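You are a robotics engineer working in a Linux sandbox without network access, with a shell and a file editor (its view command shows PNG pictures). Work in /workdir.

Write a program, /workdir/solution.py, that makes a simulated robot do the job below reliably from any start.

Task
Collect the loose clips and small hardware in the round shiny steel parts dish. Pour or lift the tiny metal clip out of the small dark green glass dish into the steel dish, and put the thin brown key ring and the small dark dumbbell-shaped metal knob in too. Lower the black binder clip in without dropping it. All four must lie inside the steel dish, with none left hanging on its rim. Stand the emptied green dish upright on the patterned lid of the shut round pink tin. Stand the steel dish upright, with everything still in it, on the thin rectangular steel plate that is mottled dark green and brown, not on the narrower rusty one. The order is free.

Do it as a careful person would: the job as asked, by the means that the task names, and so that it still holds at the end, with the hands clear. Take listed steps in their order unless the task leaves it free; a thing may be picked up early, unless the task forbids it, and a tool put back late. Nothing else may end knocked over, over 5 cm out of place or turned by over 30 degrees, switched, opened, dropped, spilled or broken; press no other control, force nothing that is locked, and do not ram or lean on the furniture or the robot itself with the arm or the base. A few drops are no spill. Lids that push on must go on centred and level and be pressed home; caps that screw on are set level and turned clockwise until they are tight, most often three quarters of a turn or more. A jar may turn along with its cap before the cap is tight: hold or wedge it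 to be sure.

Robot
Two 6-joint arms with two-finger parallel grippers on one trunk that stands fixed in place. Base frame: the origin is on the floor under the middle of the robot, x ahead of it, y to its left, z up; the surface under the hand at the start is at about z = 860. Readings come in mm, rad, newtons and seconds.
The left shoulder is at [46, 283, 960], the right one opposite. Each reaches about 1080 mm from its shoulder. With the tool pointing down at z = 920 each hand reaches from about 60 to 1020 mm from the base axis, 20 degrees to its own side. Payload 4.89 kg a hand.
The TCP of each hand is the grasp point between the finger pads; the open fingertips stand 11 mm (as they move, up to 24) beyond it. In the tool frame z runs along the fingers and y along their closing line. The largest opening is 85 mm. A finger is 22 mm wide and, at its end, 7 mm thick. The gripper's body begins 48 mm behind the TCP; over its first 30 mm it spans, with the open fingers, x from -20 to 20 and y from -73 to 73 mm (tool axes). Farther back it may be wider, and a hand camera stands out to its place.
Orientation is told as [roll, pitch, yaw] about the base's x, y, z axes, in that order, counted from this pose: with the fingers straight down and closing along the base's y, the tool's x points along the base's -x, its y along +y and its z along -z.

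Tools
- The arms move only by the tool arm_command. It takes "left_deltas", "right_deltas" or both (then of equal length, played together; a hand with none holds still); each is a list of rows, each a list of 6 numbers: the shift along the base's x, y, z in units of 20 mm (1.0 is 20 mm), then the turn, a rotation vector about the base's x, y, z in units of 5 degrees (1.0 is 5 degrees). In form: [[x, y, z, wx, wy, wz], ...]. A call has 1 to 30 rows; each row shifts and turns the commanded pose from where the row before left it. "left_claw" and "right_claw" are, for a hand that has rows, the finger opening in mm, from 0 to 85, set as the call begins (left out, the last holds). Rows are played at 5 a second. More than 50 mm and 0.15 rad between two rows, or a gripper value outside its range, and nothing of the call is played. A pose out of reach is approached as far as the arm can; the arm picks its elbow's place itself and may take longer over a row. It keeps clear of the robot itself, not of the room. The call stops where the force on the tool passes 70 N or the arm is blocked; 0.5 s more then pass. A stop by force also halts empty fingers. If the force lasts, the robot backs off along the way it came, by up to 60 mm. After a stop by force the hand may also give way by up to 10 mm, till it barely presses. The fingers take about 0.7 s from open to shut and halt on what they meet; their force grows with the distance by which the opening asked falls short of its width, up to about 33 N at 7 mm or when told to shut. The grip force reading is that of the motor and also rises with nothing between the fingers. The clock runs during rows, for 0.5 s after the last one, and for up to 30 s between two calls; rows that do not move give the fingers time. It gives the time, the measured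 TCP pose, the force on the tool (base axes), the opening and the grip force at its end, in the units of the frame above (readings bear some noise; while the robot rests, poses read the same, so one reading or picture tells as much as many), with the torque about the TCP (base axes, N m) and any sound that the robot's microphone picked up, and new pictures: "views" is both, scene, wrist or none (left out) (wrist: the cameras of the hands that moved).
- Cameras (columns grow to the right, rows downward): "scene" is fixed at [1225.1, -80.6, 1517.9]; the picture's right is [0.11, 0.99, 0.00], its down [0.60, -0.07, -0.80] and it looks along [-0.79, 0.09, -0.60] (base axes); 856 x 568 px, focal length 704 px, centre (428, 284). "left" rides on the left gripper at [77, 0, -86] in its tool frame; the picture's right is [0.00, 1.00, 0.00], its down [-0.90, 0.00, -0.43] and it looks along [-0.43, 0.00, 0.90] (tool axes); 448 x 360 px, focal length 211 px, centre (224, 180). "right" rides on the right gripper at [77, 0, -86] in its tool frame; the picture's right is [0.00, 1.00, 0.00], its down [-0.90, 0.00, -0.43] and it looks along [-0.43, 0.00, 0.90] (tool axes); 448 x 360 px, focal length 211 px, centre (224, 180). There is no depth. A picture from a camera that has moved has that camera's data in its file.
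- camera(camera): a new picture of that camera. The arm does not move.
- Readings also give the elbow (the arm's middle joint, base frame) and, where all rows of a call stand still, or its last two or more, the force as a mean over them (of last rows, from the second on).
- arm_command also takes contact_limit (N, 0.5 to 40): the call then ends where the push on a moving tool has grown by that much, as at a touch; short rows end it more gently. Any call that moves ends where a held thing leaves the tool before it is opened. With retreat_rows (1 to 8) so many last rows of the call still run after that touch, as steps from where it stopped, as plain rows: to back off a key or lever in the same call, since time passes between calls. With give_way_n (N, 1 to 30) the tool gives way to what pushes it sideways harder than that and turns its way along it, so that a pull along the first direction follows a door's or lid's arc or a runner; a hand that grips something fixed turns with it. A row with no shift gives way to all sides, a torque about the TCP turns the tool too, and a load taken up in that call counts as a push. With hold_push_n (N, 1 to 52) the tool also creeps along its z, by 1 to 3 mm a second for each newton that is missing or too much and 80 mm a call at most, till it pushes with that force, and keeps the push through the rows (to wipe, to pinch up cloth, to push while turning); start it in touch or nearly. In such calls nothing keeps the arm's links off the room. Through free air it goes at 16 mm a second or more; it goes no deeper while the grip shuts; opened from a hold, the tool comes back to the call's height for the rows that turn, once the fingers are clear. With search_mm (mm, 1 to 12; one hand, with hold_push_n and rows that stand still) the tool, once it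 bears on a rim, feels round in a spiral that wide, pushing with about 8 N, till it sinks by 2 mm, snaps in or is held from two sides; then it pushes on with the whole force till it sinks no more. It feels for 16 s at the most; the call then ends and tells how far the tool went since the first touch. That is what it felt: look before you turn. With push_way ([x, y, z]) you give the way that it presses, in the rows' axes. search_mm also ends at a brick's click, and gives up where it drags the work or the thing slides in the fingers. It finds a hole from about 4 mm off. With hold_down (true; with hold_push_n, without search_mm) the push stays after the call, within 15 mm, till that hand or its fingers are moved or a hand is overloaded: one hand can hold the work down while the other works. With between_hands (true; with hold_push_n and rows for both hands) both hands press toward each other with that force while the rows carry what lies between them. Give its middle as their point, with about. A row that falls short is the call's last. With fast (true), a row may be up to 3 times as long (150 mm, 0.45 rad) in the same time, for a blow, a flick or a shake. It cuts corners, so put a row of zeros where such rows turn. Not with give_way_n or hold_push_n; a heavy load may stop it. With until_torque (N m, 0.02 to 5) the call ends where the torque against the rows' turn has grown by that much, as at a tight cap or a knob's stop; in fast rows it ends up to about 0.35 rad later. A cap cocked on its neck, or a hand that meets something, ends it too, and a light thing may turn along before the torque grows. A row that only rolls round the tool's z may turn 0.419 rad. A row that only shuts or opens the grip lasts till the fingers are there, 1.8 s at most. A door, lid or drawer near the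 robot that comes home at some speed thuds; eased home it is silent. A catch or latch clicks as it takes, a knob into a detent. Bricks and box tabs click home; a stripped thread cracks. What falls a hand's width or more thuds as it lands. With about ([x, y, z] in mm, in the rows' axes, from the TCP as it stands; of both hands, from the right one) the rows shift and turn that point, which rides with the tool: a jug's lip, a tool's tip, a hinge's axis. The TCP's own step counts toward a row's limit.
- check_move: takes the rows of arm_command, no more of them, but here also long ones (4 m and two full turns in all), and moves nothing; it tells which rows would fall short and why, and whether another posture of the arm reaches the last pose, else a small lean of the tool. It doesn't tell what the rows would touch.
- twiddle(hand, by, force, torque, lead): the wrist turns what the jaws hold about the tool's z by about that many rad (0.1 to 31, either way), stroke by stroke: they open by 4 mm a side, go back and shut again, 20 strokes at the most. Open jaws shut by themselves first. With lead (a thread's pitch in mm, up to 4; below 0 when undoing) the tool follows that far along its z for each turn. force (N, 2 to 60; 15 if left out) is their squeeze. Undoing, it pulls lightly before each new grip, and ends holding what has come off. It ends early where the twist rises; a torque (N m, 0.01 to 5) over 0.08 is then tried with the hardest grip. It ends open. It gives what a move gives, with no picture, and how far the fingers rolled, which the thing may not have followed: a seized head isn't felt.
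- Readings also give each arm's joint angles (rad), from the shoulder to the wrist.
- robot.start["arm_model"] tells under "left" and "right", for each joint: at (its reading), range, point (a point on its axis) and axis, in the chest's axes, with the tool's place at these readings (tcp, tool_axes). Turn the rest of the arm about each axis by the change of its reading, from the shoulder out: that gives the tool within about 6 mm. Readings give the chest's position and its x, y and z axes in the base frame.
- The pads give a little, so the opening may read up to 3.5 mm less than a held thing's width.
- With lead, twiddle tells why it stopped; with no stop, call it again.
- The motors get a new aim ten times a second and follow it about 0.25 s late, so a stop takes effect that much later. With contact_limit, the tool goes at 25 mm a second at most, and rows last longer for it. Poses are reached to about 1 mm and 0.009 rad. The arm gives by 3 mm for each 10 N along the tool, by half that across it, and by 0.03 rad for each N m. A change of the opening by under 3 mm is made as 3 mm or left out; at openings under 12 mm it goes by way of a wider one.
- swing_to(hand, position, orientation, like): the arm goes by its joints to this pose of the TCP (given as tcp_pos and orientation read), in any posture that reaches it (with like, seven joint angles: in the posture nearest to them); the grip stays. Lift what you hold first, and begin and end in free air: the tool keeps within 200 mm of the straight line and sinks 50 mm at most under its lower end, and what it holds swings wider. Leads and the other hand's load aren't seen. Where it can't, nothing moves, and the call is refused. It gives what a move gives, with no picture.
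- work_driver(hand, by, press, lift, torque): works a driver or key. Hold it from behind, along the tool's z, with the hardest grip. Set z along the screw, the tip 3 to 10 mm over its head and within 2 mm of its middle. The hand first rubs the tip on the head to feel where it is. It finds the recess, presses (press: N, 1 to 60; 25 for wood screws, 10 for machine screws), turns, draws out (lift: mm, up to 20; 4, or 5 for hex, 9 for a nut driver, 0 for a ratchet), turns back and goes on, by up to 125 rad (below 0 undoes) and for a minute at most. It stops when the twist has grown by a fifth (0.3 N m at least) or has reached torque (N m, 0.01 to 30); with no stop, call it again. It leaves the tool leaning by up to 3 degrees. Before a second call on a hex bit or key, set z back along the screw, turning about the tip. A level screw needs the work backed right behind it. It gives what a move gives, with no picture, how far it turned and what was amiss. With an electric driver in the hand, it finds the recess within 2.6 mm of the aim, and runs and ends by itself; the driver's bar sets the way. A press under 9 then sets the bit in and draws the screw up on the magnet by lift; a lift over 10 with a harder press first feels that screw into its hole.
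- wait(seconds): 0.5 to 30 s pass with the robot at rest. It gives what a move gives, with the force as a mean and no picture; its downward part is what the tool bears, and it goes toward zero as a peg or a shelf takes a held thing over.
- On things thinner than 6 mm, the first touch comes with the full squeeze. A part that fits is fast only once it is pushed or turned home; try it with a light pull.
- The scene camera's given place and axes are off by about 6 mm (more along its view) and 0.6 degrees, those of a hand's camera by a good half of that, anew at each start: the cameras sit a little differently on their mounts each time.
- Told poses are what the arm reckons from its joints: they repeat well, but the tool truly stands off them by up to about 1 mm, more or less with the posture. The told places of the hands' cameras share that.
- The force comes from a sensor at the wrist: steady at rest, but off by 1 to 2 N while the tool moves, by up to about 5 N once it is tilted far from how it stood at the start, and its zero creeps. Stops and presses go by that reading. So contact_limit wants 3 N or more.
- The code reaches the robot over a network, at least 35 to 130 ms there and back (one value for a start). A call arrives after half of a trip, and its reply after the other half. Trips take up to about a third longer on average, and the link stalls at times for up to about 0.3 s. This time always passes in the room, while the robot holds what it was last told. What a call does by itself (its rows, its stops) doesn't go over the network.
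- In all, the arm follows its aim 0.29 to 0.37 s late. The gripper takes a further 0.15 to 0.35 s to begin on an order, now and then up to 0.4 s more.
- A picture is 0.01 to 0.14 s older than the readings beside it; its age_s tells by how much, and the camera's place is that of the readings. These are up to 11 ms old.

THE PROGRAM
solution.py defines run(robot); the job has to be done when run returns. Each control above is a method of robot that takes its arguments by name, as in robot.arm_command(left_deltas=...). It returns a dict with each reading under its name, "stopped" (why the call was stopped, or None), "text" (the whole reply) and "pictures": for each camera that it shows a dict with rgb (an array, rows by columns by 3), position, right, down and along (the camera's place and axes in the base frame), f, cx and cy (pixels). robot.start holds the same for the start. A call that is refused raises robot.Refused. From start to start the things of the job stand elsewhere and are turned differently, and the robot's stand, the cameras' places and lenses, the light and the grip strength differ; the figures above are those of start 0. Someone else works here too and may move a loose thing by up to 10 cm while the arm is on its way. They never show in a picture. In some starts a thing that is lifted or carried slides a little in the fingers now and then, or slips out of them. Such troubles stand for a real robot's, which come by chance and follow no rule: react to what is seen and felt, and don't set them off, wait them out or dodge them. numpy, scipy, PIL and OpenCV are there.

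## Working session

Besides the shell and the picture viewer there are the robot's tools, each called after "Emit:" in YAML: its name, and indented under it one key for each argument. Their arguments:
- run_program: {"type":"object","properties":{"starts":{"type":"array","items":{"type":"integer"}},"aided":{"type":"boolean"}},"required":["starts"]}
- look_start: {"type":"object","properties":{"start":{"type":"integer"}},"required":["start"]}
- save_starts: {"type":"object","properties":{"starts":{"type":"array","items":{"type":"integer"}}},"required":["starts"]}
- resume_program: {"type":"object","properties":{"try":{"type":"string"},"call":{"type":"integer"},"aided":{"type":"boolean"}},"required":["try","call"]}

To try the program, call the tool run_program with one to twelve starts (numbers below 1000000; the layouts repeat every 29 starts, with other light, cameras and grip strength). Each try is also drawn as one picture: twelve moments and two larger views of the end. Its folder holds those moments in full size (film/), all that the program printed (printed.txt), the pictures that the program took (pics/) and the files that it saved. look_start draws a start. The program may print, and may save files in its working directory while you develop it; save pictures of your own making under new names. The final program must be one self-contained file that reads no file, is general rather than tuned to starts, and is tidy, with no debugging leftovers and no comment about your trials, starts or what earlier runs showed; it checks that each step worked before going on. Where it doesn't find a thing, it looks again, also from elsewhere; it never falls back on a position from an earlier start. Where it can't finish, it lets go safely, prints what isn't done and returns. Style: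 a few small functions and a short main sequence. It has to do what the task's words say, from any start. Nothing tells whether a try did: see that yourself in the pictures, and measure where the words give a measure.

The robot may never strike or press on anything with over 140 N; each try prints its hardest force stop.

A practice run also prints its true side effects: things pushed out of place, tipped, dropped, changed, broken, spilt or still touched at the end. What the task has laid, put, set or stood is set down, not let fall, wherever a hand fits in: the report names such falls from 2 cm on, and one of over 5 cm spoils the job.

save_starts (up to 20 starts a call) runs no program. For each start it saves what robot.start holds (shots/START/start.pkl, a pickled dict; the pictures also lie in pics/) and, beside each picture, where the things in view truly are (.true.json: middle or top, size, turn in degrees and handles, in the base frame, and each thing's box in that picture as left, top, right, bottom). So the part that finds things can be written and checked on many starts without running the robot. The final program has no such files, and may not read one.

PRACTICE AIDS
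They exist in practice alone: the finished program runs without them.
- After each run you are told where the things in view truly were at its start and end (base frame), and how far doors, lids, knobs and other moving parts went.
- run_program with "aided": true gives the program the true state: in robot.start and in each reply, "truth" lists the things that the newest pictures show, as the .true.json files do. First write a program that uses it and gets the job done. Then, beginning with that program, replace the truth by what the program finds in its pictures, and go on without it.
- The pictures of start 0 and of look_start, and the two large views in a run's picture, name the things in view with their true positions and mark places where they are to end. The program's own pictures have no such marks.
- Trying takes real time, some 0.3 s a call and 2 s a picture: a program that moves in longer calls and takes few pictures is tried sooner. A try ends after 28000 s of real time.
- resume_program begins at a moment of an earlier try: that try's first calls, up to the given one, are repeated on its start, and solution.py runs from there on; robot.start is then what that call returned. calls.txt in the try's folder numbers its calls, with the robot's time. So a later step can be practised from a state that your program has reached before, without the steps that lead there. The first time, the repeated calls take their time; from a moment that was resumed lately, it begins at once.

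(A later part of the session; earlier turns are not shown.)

```bash
cd /workdir; ls . dev runs; wc -l dev/sol.py; cat dev/sol.py
```

```text
.:
dev
pics
runs
shots
solution.py
start0

dev:
a.png
b.png
cache.py
cal.py
common.py
ds.py
e1.py
e2.py
e3.py
e_a.py
e_b.py
e_c.py
e_d.py
e_e.py
e_f.py
e_g.py
e_h.py
e_i.py
e_j.py
e_k.py
ev.py
ev2.py
fix.pkl
h0.pkl
h0.txt
h1.pkl
h1.txt
harness.py
i0.pkl
i1.pkl
k0.pkl
k1.pkl
layouts.txt
lib.py
m0.png
m12.png
m18.png
m24.png
m6.png
mont.py
motion0.py
o1.txt
o2.txt
r_h.py
r_k.py
show
sol.py
sol_v1.py
t1.py
t10.py
t11.py
t12.py
t2.py
t3.py
t4.py
t5.py
t6.py
t7.py
t8.py
t9.py
vis.py
x_drop.py
x_plate.py
x_reach.py

runs:
003_start0
004_start4
005_start11
006_start0
006_start1
006_start2
007_start0
007_start1
007_start2
007_start3
007_start5
007_start6
008_start36
008_start37
008_start38
008_start39
008_start41
008_start42
008_start43
008_start44
008_start45
008_start46
008_start47
008_start48
009_start49
009_start50
010_start31
010_start33
010_start54
011_start51
011_start52
011_start53
011_start55
012_start51
013_start56
013_start57
013_start58
013_start80
014_start100
014_start101
014_start102
014_start103
014_start104
014_start105
014_start106
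014_start107
014_start108
014_start109
628 dev/sol.py
"""Gathers four small parts in the steel dish, then stands the green dish on the tin and the steel dish on the plate.

Lengths are in mm and angles in degrees, in the base frame. Things are found by their colour and outline in the
hand cameras' pictures, heights are found by touch, and a step that goes wrong is begun again from a new look.
"""
from collections import namedtuple
from itertools import combinations

import cv2
import numpy as np
from scipy.optimize import least_squares
from scipy.spatial.transform import Rotation

BENCH = 860.0           # height of the bench top
RIM = BENCH + 42        # height of the steel dish's rim
FLOOR = BENCH + 14.5    # height of the steel dish's floor
TRAVEL = BENCH + 170    # height of the TCP at which an empty hand clears all that stands on the bench
REACH = 810.0           # how far from its shoulder a hand can go at that height
CAMERA = 77.0           # how far a hand's camera stands from its TCP, towards the robot at yaw 0
TRIES = 4


class Mishap(Exception):
    """A step did not go as it should."""


class Slip(Mishap):
    """What a hand held has left it."""


# ---------------------------------------------------------------- geometry

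def turned(v, angle):
    c, s = np.cos(np.radians(angle)), np.sin(np.radians(angle))
    return np.asarray(v, float) @ np.array([[c, s], [-s, c]])


def apart(a, b):
    return np.linalg.norm(np.subtract(a, b), axis=-1)


def ramp(x, zero, one):
    return np.clip((x - zero) / (one - zero), 0, 1)


def grid(half, res):
    steps = np.arange(-int(half / res), int(half / res) + 1) * res
    return np.stack(np.meshgrid(steps, steps, indexing='ij'), -1)


def disc(p, radius, at=(0, 0)):
    """Distance of the points p from an outline, negative inside; box and wire likewise."""
    return apart(p, at) - radius


def box(p, half, at=(0, 0)):
    return (abs(p - at) - half).max(-1)


def wire(p, a, b):
    way = np.subtract(b, a)
    return apart(p, a + np.clip((p - a) @ way / (way @ way), 0, 1)[..., None] * way)


# ---------------------------------------------------------------- pictures

def axes(pic):
    return np.array([pic['right'], pic['down'], pic['along']])


def tones(pic):
    """Lightness, redness and yellowness of each pixel as log ratios, counted from those of the bench's wood."""
    log = np.log(pic['rgb'].astype(np.float32) + 8)
    light, red, yellow = log.mean(2), log[..., 0] - log[..., 1], log[..., 1] - log[..., 2]
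    wood = (light > 3.6) & (red > .17) & (red < .7) & (yellow > .1) & (abs(red - yellow) < .17)
    image = np.dstack([light, red, yellow])
    return image - np.median(image[wood if wood.any() else ~wood], 0)


def seen_at(pic, points, covers):
    """The picture's tones at these points, and whether it shows them. Covers are discs (xy, z, radius) in the way."""
    ray = points - pic['position']
    u, v = (ray @ pic[axis] / np.maximum(ray @ pic['along'], 1) for axis in ('right', 'down'))
    col, row = np.float32([pic['cx'] + pic['f'] * u - .5, pic['cy'] + pic['f'] * v - .5])
    rows, cols = pic['rgb'].shape[:2]
    clear_of_fingers = v < .12 + np.maximum(abs(u) - .57, 0) / 1.5
    shown = (col > 0) & (col < cols - 1) & (row > 0) & (row < rows - 1) & clear_of_fingers
    for xy, level, radius in covers:
        crossing = pic['position'] + ray * (level - pic['position'][2]) / ray[..., 2:]
        shown &= apart(crossing[..., :2], xy) > radius
    return cv2.remap(tones(pic), col, row, cv2.INTER_LINEAR, borderMode=cv2.BORDER_REPLICATE), shown


def summed(layer, weights):
    return cv2.filter2D(np.float32(layer), -1, np.float32(weights), borderType=cv2.BORDER_CONSTANT)


class View:
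    """Pictures of a hand's camera redrawn as one, seen from straight above, for things at the height z."""

    def __init__(self, pics, centre, half, z, res, covers=()):
        self.xy, self.res, self.all_round = grid(half, res) + centre, res, len(pics) > 1
        images, shown = map(np.array, zip(*(seen_at(pic, np.insert(self.xy, 2, z, -1), covers) for pic in pics)))
        weights = np.float32(shown[..., None] + .001)
        self.seen = np.float32(shown.any(0))
        self.light, self.red, self.yellow = cv2.split((images * weights).sum(0) / weights.sum(0))
        self.green = self.yellow - self.red

    def cropped(self):
        col, row, cols, rows = cv2.boundingRect(np.uint8(self.seen))
        for name in ('xy', 'seen', 'light', 'red', 'yellow', 'green'):
            setattr(self, name, getattr(self, name)[row:row + rows + 2, col:col + cols + 2])
        return self

    def blur(self, layer, mm):
        return cv2.GaussianBlur(np.float32(layer), (0, 0), mm / self.res)

    def fine(self, layer, mm):
        """What stands out of a layer and is narrower than mm."""
        width = round(mm / self.res) | 1
        return cv2.morphologyEx(layer, cv2.MORPH_TOPHAT, cv2.getStructuringElement(cv2.MORPH_ELLIPSE, (width, width)))

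    def match(self, layer, outline, margin, noise, in_sight=.8):
        """For each place, from 0 to 1: how well the layer is high inside the outline and low in a margin round it."""
        inside = ramp(outline, self.res / 2, -self.res / 2)
        around = ramp(outline - margin, self.res / 2, -self.res / 2) - inside
        sums = np.dstack([self.seen, self.seen * layer, self.seen * layer ** 2])
        a, b = (summed(sums, weights / weights.sum()) for weights in (inside, around))
        shown = ramp(np.minimum(a, b)[..., 0], 0, in_sight)
        a, b = (m[..., 1:] / np.maximum(m[..., :1], .01) for m in (a, b))
        mean, square = cv2.split((a + b) / 2)
        return ((a - b)[..., 0] / 2 / np.sqrt(abs(square - mean ** 2) + noise ** 2)).clip(0) * shown

    def circle(self, p, radius):
        """For each place, from 0 to 1: how well the edges run along a circle round it."""
        slopes = [a + 1j * b for a, b in map(np.gradient, (self.blur(self.light, 1), self.blur(3 * self.red, 1)))]
        edges = self.seen * sum(s ** 2 for s in slopes) / (sum(abs(s) ** 2 for s in slopes) + .02 ** 2)
        band = ramp(abs(disc(p, radius)), 2.5, 1)
        wanted = band * np.exp(2j * np.arctan2(p[..., 1], p[..., 0]))
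        agreement = summed(edges.real, wanted.real) + summed(edges.imag, wanted.imag)
        return agreement.clip(0) / summed(self.seen, band).clip(.7 * band.sum())


def remounted(pic, error):
    """The picture with its camera's told place shifted and turned by the error of the mount."""
    right, down, along = Rotation.from_rotvec(error[3:], degrees=True).as_matrix() @ axes(pic)
    return dict(pic, position=pic['position'] + error[:3] @ axes(pic), right=right, down=down, along=along)


def on_bench(pic, xy, error):
    """Where points that a picture seems to show on the bench lie, given the error of the mount."""
    true = remounted(pic, error)
    rays = (np.insert(xy, 2, BENCH, -1) - pic['position']) @ axes(pic).T @ axes(true)
    return (true['position'] + rays * (BENCH - true['position'][2]) / rays[:, 2:])[:, :2]


def same_spots(one, other):
    """Spots of the wood's grain in one view, and where the other view shows them."""
    grain = [v.blur(v.light, 1) - v.blur(v.light, 6) for v in (one, other)]
    wood = [v.seen * (abs(v.blur(v.red, 3)) < .12) * (abs(v.blur(v.light, 3)) < .7) for v in (one, other)]
    mask = np.pad(cv2.erode(np.uint8(wood[0] * wood[1]), np.ones((25, 25)))[32:-32, 32:-32], 32)
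    spots = cv2.goodFeaturesToTrack(grain[0], 80, .01, 15, mask=mask, blockSize=7)
    pairs = []
    for c, r in [] if spots is None else np.int32(spots[:, 0]):
        patch, window = grain[0][r - 14:r + 15, c - 14:c + 15], grain[1][r - 32:r + 33, c - 32:c + 33]
        _, likeness, _, (dc, dr) = cv2.minMaxLoc(cv2.matchTemplate(window, patch, cv2.TM_CCOEFF_NORMED))
        if likeness > .6:
            pairs.append([one.xy[r, c], one.xy[r + dr - 18, c + dc - 18]])
    return np.reshape(pairs, (-1, 2, 2))


def mount_error(pics, centre):
    """The error of a camera's mount under which the grain lines up in all of its pictures."""
    views = [(pic, View([pic], centre, 260, BENCH, 1.0)) for pic in pics]
    pairs = [(p, q, same_spots(a, b)) for (p, a), (q, b) in combinations(views, 2)]

    def misfit(error):
        gaps = [(on_bench(p, xy[:, 0], error) - on_bench(q, xy[:, 1], error)).ravel() for p, q, xy in pairs]
        return np.concatenate([error / np.repeat([6, .6], 3), *gaps])

    return least_squares(misfit, least_squares(misfit, np.zeros(6), loss='soft_l1').x, loss='cauchy').x


# ---------------------------------------------------------------- what the things look like
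# Each of these takes a view and gives a function that scores every place in it, for points p in the thing's own axes.

def pink_rim(v):
    pink = ramp(v.red - v.yellow, .4, .8)
    return lambda p: v.match(pink, abs(disc(p, 50.5)) - 4.5, 6, .15, in_sight=.4)


def steel_rim(v):
    grey = np.clip(-v.red, -.05, .2)

    def score(p):
        wall = np.where(disc(p, 62) > 0, disc(p, 74), np.inf)
        return np.sqrt(v.match(grey, wall, 9, .02, in_sight=.5) * v.circle(p, 74))
    return score


def green_disc(v):
    green = v.blur(v.green, 1.5).clip(0, .25) * ramp(v.yellow, .25, .12)
    return lambda p: v.match(green, disc(p, 43), 8, .05)


def mottled_oblong(v):
    dull = ramp(v.yellow, .2, .08) * ramp(v.light, .3, .1) * ramp(v.blur(v.green, 6), .26, .2)
    green = ramp(v.blur(v.green, 2), 0, .1) * ramp(v.blur(v.red, 2), 0, -.08) * dull
    return lambda p: v.match(green, box(p, (82, 36)), 10, .15, in_sight=.17 if v.all_round else .8)


def olive_dumbbell(v):
    olive = v.blur(v.green, 1).clip(0, .2) * ramp(v.red, -.28, -.18)
    dark = ramp(v.blur(v.light, 4.5), .1, -.2)

    def score(p):
        ball, waist, foot = disc(p, 11, (7.5, 0)), box(p, (15, 6.5)), box(p, (4.3, 10.7), (-12.2, 0))
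        return v.match(olive, np.minimum.reduce([ball, waist, foot]).clip(p[..., 0] - 15.5), 9, .03) * dark
    return score


def black_block_with_handles(v):
    bright = v.fine(v.light, 6)
    black = np.clip(bright - v.light - v.blur(v.red, 1.5), .1, .75)
    wires = v.blur(bright.clip(0, .6), 2.2)

    def score(p):
        side = np.dstack([p[..., 0], abs(p[..., 1])])
        bow = np.where(p[..., 0] > 20, abs(disc(p, 12, (26, 0))), np.inf)
        handle = np.minimum.reduce([wire(side, (-10, 8), (7, 5)), wire(side, (7, 5), (20, 10)), bow])
        return np.sqrt(v.match(black, box(p, (13.5, 25), (1.5, 0)), 14, .06) * v.match(wires, handle - 2.5, 20, .04))
    return score


def loop_with_key(v):
    glints = (v.fine(v.light, 12) - .3).clip(0)
    brass = v.fine(v.blur(v.yellow + .5 * v.green, .9), 12) + .3 * glints
    brass = cv2.morphologyEx(brass, cv2.MORPH_TOPHAT, np.ones((1, 41)))   # without the gaps between the planks
    uncluttered = .7 + .3 * v.blur((abs(v.blur(v.red, 3)) < .15) & (abs(v.blur(v.green, 3)) < .12), 25)

    def score(p):
        loops = np.minimum(abs(disc(p, 12.9, (-38.3, 1.9))) - 1.1, abs(disc(p, 5.5, (-28.8, 9.7))) - 1.8)
        key = np.minimum(wire(p, (-25.7, 6.2), (0, 0)) - 2, disc(p, 4.3))
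        return np.minimum(v.match(brass.clip(0, .12), loops, 4, .015), v.match(brass.clip(0, .25), key, 4, .015))
    return lambda p: np.maximum(score(p), score(p * (1, -1))) * uncluttered


def pale_bar(v):
    pale = v.light.clip(-.8, .6)
    return lambda p: v.match(pale, box(p, (13.5, 3.5)), 9, .1)


# How a thing looks, at which height, how far its outline and margin reach, which turns to try, and the least score.
Look = namedtuple('Look', 'scorer height reach angles least')
LOOKS = {
    'tin': Look(pink_rim, 19, 63, [0], .45),
    'steel dish': Look(steel_rim, 42, 85, [0], .48),
    'green dish': Look(green_disc, 11, 53, [0], .55),
    'plate': Look(mottled_oblong, 2, 105, range(0, 180, 6), .6),
    'knob': Look(olive_dumbbell, 11, 30, range(0, 360, 10), .66),
    'binder clip': Look(black_block_with_handles, 14, 62, range(0, 360, 8), .6),
    'key ring': Look(loop_with_key, 3, 58, range(0, 360, 8), .38),
    'metal clip': Look(pale_bar, 12, 28, range(0, 180, 6), .6),
}
Sighting = namedtuple('Sighting', 'score xy angle')


def locate(name, pics, centre, within, covers=()):
    """The best match for a thing in these pictures, within so far of the centre."""
    look = LOOKS[name]
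    view = View(pics, centre, within + look.reach, BENCH + look.height, 1.5, covers).cropped()
    score, near = look.scorer(view), apart(view.xy, centre) <= within
    best = Sighting(0, np.array(centre, float), 0)
    for angle in look.angles:
        scores = score(turned(grid(look.reach, view.res), -angle)) * near
        if scores.max() > best.score:
            best = Sighting(scores.max(), view.xy[np.unravel_index(scores.argmax(), scores.shape)], angle)
    return best


def not_bare(pic, xy):
    """Whether something warm in colour or dark lies at this place on the steel dish's floor."""
    view = View([pic], xy, 30, FLOOR + 4, 1.0)
    odd = (view.fine(view.blur(view.red + view.yellow, .7), 16) > .12) | (view.light < -.6)
    return (odd * view.seen)[apart(view.xy, xy) < 14].sum() > 20


# ---------------------------------------------------------------- the hands

def fingertips(opening):
    """How far the fingertips stand beyond the TCP."""
    return np.interp(opening, [0, 12, 25, 40, 60, 85], [23.7, 24.1, 23.7, 22.2, 18.7, 11])


class Hand:
    def __init__(self, robot, side):
        self.robot, self.side, self.sign = robot, side, 1 if side == 'left' else -1
        self.reply, self.error = robot.start, np.zeros(6)
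        self.taken_at = None

    def reading(self, name):
        return np.array(self.reply[f'{self.side}_{name}'], float)

    @property
    def pos(self):
        return self.reading('tcp_pos')

    @property
    def yaw(self):
        return np.degrees(self.reading('orientation')[2])

    def play(self, rows, **options):
        """Plays the rows and tells whether they were stopped."""
        for first in range(0, len(rows), 30):
            self.reply = self.robot.arm_command(**{f'{self.side}_deltas': rows[first:first + 30].tolist()}, **options)
            if self.taken_at is not None and self.reading('opening') < 1.5:
                self.taken_at = None
                raise Slip('it slipped out of the fingers')
            if self.reply['stopped']:
                return True
        return False

    def rows_to(self, pos, yaw, lean, step):
        now = np.degrees(self.reading('orientation'))
        goal = np.array([now[0] if lean is None else lean, 0, now[2] if yaw is None else yaw])
        count = int(max(apart(pos, self.pos) / step, apart(goal, now) / 8)) + 1
        way = Rotation.from_euler('xyz', np.linspace(now, goal, count + 1), degrees=True)
        turns = (way[1:] * way[:-1].inv()).as_rotvec(degrees=True)
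        return np.c_[np.tile((pos - self.pos) / count / 20, (count, 1)), turns / 5]

    def move(self, pos, yaw=None, lean=None, step=45):
        """A straight move through free air."""
        if self.play(self.rows_to(pos, yaw, lean, step)) or apart(self.pos, pos) > 6:
            raise Mishap(f'the {self.side} hand did not get to its place')

    def rise_to(self, z, step=12):
        self.move([*self.pos[:2], z], step=step)

    def feel_to(self, pos, force=3):
        """Goes on to pos till it touches something, slowly over the last stretch, and tells whether it did."""
        slow_from = pos + (self.pos - pos) * min(1, 14 / apart(pos, self.pos))
        return (self.play(self.rows_to(slow_from, None, None, 5), contact_limit=force)
                or self.play(self.rows_to(pos, None, None, 2), contact_limit=force))

    def open(self, opening):
        self.taken_at = None
        if abs(self.reading('opening') - opening) > 2:
            self.play(np.zeros((2, 6)), **{f'{self.side}_claw': opening})

    def grasp(self, least, most):
        """Shuts the fingers, which have to halt on something of the right width."""
        before = float(self.reading('opening'))
        self.open(0)
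        if not least < self.reading('opening') < most:
            self.open(min(before, 85))
            raise Mishap('the fingers did not shut on it')
        self.taken_at = self.pos, self.yaw

    def carry(self, xy, yaw=None, step=20):
        """A level move. Tall things stand at the back of the bench, so the far end of the way runs straight along x."""
        near, far = sorted([self.pos[:2], xy], key=lambda end: end[0])
        z = self.pos[2]
        if apart(near, far) > 40:
            self.move([far[0] - min(130, .6 * (far[0] - near[0])), far[1], z], step=step)
        self.move([*xy, z], yaw, step=step)

    def travel(self, xy, yaw=0, lean=0, z=TRAVEL):
        """Moves the empty hand above all that stands on the bench."""
        if self.pos[2] < TRAVEL - 25:
            self.rise_to(TRAVEL, step=25)
        self.move([*xy, z], yaw, lean)

    def park(self):
        place = [350, self.sign * 480, TRAVEL + 70]
        if apart(self.pos, place) > 6:
            self.travel(place[:2], z=place[2])

    def picture(self):
        pic = self.robot.camera(camera=self.side)['pictures'][self.side]
        return remounted(pic, self.error)

    def look_down(self, xy, yaw=0, z=TRAVEL):
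        """A picture from nearly straight above xy."""
        shoulder = np.array([46, self.sign * 283])
        way = xy + turned((CAMERA - 30, 0), yaw) - shoulder
        self.travel(shoulder + way * min(1, REACH / apart(way, 0)), yaw, z=z)
        return self.picture()

    def calibrate(self, spot):
        poses = (0, TRAVEL + 50), (-80, TRAVEL - 20), (0, TRAVEL - 20), (80, TRAVEL - 20)
        self.error = mount_error([self.look_down(spot, yaw, z) for yaw, z in poses], spot)

    def put_back(self):
        """Sets what the hand still holds down where it was taken from, and lets go."""
        if self.taken_at is not None:
            pos, yaw = self.taken_at
            self.rise_to(max(self.pos[2], pos[2] + 45))
            self.carry(pos[:2], yaw)
            self.feel_to(pos - (0, 0, 4))
            self.open(float(self.reading('opening')) + 16)


# ---------------------------------------------------------------- finding things

class Bench:
    """The two hands, the pictures of the last sweep, and where each thing was last seen."""

    def __init__(self, robot):
        self.hands = Hand(robot, 'left'), Hand(robot, 'right')
        self.robot, self.sweep, self.sweeps, self.known = robot, [], 0, {}

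    def hand_for(self, y):
        """The hand on that side; the other one goes out of its way."""
        hand, other = self.hands if y > 0 else self.hands[::-1]
        other.park()
        return hand

    def covers(self, name):
        """The steel dish, whose reflections could be taken for other things."""
        xy = self.known.get('steel dish')
        return [] if xy is None or name == 'steel dish' else [(xy, RIM, 78), (xy, BENCH, 62)]

    def look_around(self):
        """Pictures of the whole bench, each time from somewhat other places."""
        shift = turned((50, 0), 100 * self.sweeps) if self.sweeps else np.zeros(2)
        spots = [shift + (x, y) for y in (380, 130, -130, -380) for x in (310, 490, 670)]
        self.sweep = [(xy, self.hand_for(xy[1]).look_down(xy, z=TRAVEL + 40)) for xy in spots]
        self.sweeps += 1

    def likely_places(self, name):
        found = [locate(name, [pic], xy + (20, 0), 190, self.covers(name)) for xy, pic in self.sweep]
        places = []
        for seen in sorted(found, key=lambda seen: -seen.score):
            if seen.score > .7 * LOOKS[name].least and all(apart(seen.xy, xy) > 50 for xy in places):
                places.append(seen.xy)
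        return places[:4]

    def pictures_of(self, name, xy):
        """One from straight above xy, or four from all round where the plate may lie under the steel dish."""
        hand, dish = self.hand_for(xy[1]), self.known.get('steel dish')
        if name == 'plate' and apart(dish, xy) < 150:
            sides = (90, 0), (270, 0), (180, 45), (0, 135)
            return [hand.look_down(dish + turned((165, 0), side), yaw) for side, yaw in sides]
        return [hand.look_down(xy)]

    def look_over(self, name, xy):
        """The thing as seen from close above it, or None if it is not near xy."""
        for _ in range(3):
            seen = locate(name, self.pictures_of(name, xy), xy, 100, self.covers(name))
            if seen.score > LOOKS[name].least and apart(seen.xy, xy) < 25:
                self.known[name] = seen.xy
                return seen
            if seen.score < .8 * LOOKS[name].least or apart(seen.xy, xy) < 10:
                break
            xy = seen.xy
        return None

    def search(self, name):
        """Places to look at: where the thing was and round about, then the likely ones of ever new sweeps."""
        if name in self.known:
            xy = self.known[name]
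            yield from [xy] + [xy + turned((90, 0), angle) for angle in (180, 90, 0, 270)]
        elif self.sweep:
            yield from self.likely_places(name)
        for _ in range(0 if name == 'metal clip' else 2):   # too much else on the bench looks like the small clip
            self.look_around()
            yield from self.likely_places(name)

    def find(self, name):
        for xy in self.search(name):
            seen = self.look_over(name, xy)
            if seen:
                return seen
        raise Mishap(f'the {name} was not found')

    def still_there(self, hand, name, covers=()):
        """Whether a loaded hand sees the thing where it was last seen; if it is elsewhere, that is noted."""
        was = self.known[name]
        seen = locate(name, [hand.picture()], was, 120, covers)
        if seen.score < .8 * LOOKS[name].least:
            raise Mishap(f'the {name} is out of sight')
        self.known[name] = seen.xy
        return apart(seen.xy, was) < 6


# ---------------------------------------------------------------- the steps

# Opening to come down with, width, height of the fingertips in the grasp, and place and direction in the steel dish.
Part = namedtuple('Part', 'opening width gap slot angle')
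PARTS = {
    'binder clip': Part(64, 50, 1.0, (12, 13), 90),
    'key ring': Part(26, 8.5, .2, (-31, 21), 90),
    'metal clip': Part(30, 8.5, 2.5, (-4, -20), None),
    'knob': Part(38, 22, 1.0, (24, -21), None),
}

# Where on the wall to pinch (radius, height), the wall's lean and width, its stand, and how high above that to carry.
Dish = namedtuple('Dish', 'radius height lean width onto clearance')
DISHES = {'green dish': Dish(38, 2, 15, 8.5, 'tin', 20), 'steel dish': Dish(64, 21, 20, 3, 'plate', 22)}


def pick_up(hand, part, seen, other_way):
    """Takes a part across its width, with the hand's camera on the side away from the middle of the bench."""
    middle = np.copysign(30, -seen.xy[1])
    yaw = (seen.angle - middle + 90) % 180 + middle - 90
    if other_way and abs(yaw) > 60:
        yaw -= np.copysign(180, yaw)
    tips = fingertips(part.opening)
    hand.travel(seen.xy, yaw)
    hand.open(part.opening)
    hand.rise_to(RIM + 8 + tips, step=30)
    if not hand.feel_to([*seen.xy, BENCH - 4 + tips]) or hand.pos[2] > BENCH + 9 + tips:
        raise Mishap('the fingers did not come down beside it')
    hand.rise_to(hand.pos[2] - tips + fingertips(part.width) + part.gap)
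    hand.grasp(.7 * part.width, part.width + 5)
    hand.rise_to(RIM + 6 + fingertips(part.width) + part.gap)


def lower_in(bench, hand, part, yaw):
    """Lowers the held part on to the steel dish's floor, at another spot if something lies in the way."""
    above, floor = hand.pos[2], FLOOR + fingertips(part.width) + part.gap
    for turn in (0, 0, 0, 25, -25, 180, 0):
        hand.carry(bench.known['steel dish'] + turned(part.slot, turn), yaw)
        if bench.still_there(hand, 'steel dish'):
            if hand.feel_to([*hand.pos[:2], floor - 6]) and hand.pos[2] < floor + 8:
                hand.open(part.width + 8)
                return hand.rise_to(above + 12)
            hand.rise_to(above)
    raise Mishap('it did not come to rest in the steel dish')


def collect(bench, name, attempt):
    part, dish = PARTS[name], bench.find('steel dish')
    if name == 'metal clip' and name not in bench.known:
        bench.known[name] = bench.find('green dish').xy
    seen = bench.find(name)
    hand = bench.hand_for(2 * seen.xy[1] + dish.xy[1])
    try:
        pick_up(hand, part, seen, attempt % 2)
        yaw = hand.yaw + part.angle - seen.angle if part.angle else hand.yaw
        lower_in(bench, hand, part, np.copysign(90, np.sin(np.radians(yaw))))
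        if not not_bare(hand.picture(), hand.pos[:2]):
            raise Slip('it is not where it was let go')
    except Slip:
        bench.known[name] = hand.pos[:2]
        if apart(hand.pos[:2], bench.known['steel dish']) > 75 or bench.look_over(name, hand.pos[:2]):
            raise


def pinch(hand, dish, foot, yaw):
    """Takes a dish by its wall, on the hand's own side turned by yaw, and gives the way that the fingers point."""
    lean = -hand.sign * dish.lean
    along = Rotation.from_euler('xyz', [lean, 0, yaw], degrees=True).apply([0, 0, -1])
    goal = foot + np.r_[turned((0, hand.sign * dish.radius), yaw), dish.height] - along * fingertips(24)
    start = goal - along * 50
    hand.travel(start[:2], yaw, lean)
    hand.open(24)
    hand.move(start, step=30)
    if hand.feel_to(goal):
        if hand.pos[2] > goal[2] + 9:
            hand.move(start, step=10)
            raise Mishap('the fingers did not come down over its wall')
        hand.rise_to(hand.pos[2] + .8)
    hand.grasp(1.5, dish.width + 5)
    return along


def set_on(bench, hand, name, onto, offset):
    """Carries the held dish, whose foot lies at that offset from the TCP, till it rests on the middle of its stand."""
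    top = BENCH + LOOKS[onto].height
    for _ in range(TRIES):
        hand.rise_to(top + DISHES[name].clearance - offset[2], step=6)
        hand.carry(bench.known[onto] - offset[:2], step=15)
        rests = hand.feel_to([*hand.pos[:2], top - 6 - offset[2]], force=5)
        hidden = [((hand.pos + offset)[:2], top + LOOKS[name].height, 46)]
        if (onto == 'plate' or bench.still_there(hand, onto, hidden)) and rests:   # the steel dish hides the plate
            return
    raise Mishap(f'it did not come to rest on the {onto}')


def stand(bench, name, onto, attempt):
    target, seen = bench.find(onto), bench.find(name)
    foot = np.r_[seen.xy, BENCH + LOOKS[onto].height * (apart(seen.xy, target.xy) < 55)]
    hand = bench.hand_for(target.xy[1])
    along = pinch(hand, DISHES[name], foot, (0, 35, -35)[attempt % 3])
    offset = foot - hand.pos
    try:
        set_on(bench, hand, name, onto, offset)
    finally:
        bench.known[name] = (hand.pos + offset)[:2]
    hand.open(24)
    hand.move(hand.pos - along * 50, step=10)
    if apart(bench.find(name).xy, bench.find(onto).xy) > 15:
        raise Mishap(f'it does not stand in the middle of the {onto}')


def calibrate(bench, attempt):
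    for side in (1, -1):
        bench.hand_for(side).calibrate(np.array([450. - 30 * attempt, side * 300]))


def withdraw(bench, _attempt):
    for hand in bench.hands:
        hand.park()


def done(bench, what, step, *things):
    """Tries a step till it works, and tells whether it did."""
    for attempt in range(TRIES):
        try:
            for hand in bench.hands:
                hand.put_back()
            step(bench, *things, attempt)
            return True
        except (Mishap, bench.robot.Refused) as mishap:
            print(f'Could not {what}: {mishap}')
    return False


def run(robot):
    bench = Bench(robot)
    parts = [(f'put the {name} in the steel dish', collect, name) for name in PARTS]
    dishes = [(f'stand the {name} on the {dish.onto}', stand, name, dish.onto) for name, dish in DISHES.items()]
    done(bench, 'calibrate the cameras', calibrate)
    undone = [step[0] for step in parts if not done(bench, *step)]
    undone += [step[0] for step in dishes if undone or not done(bench, *step)]
    done(bench, 'withdraw the hands', withdraw)
    print('Not done: ' + '; '.join(undone) if undone else 'All done.')
```

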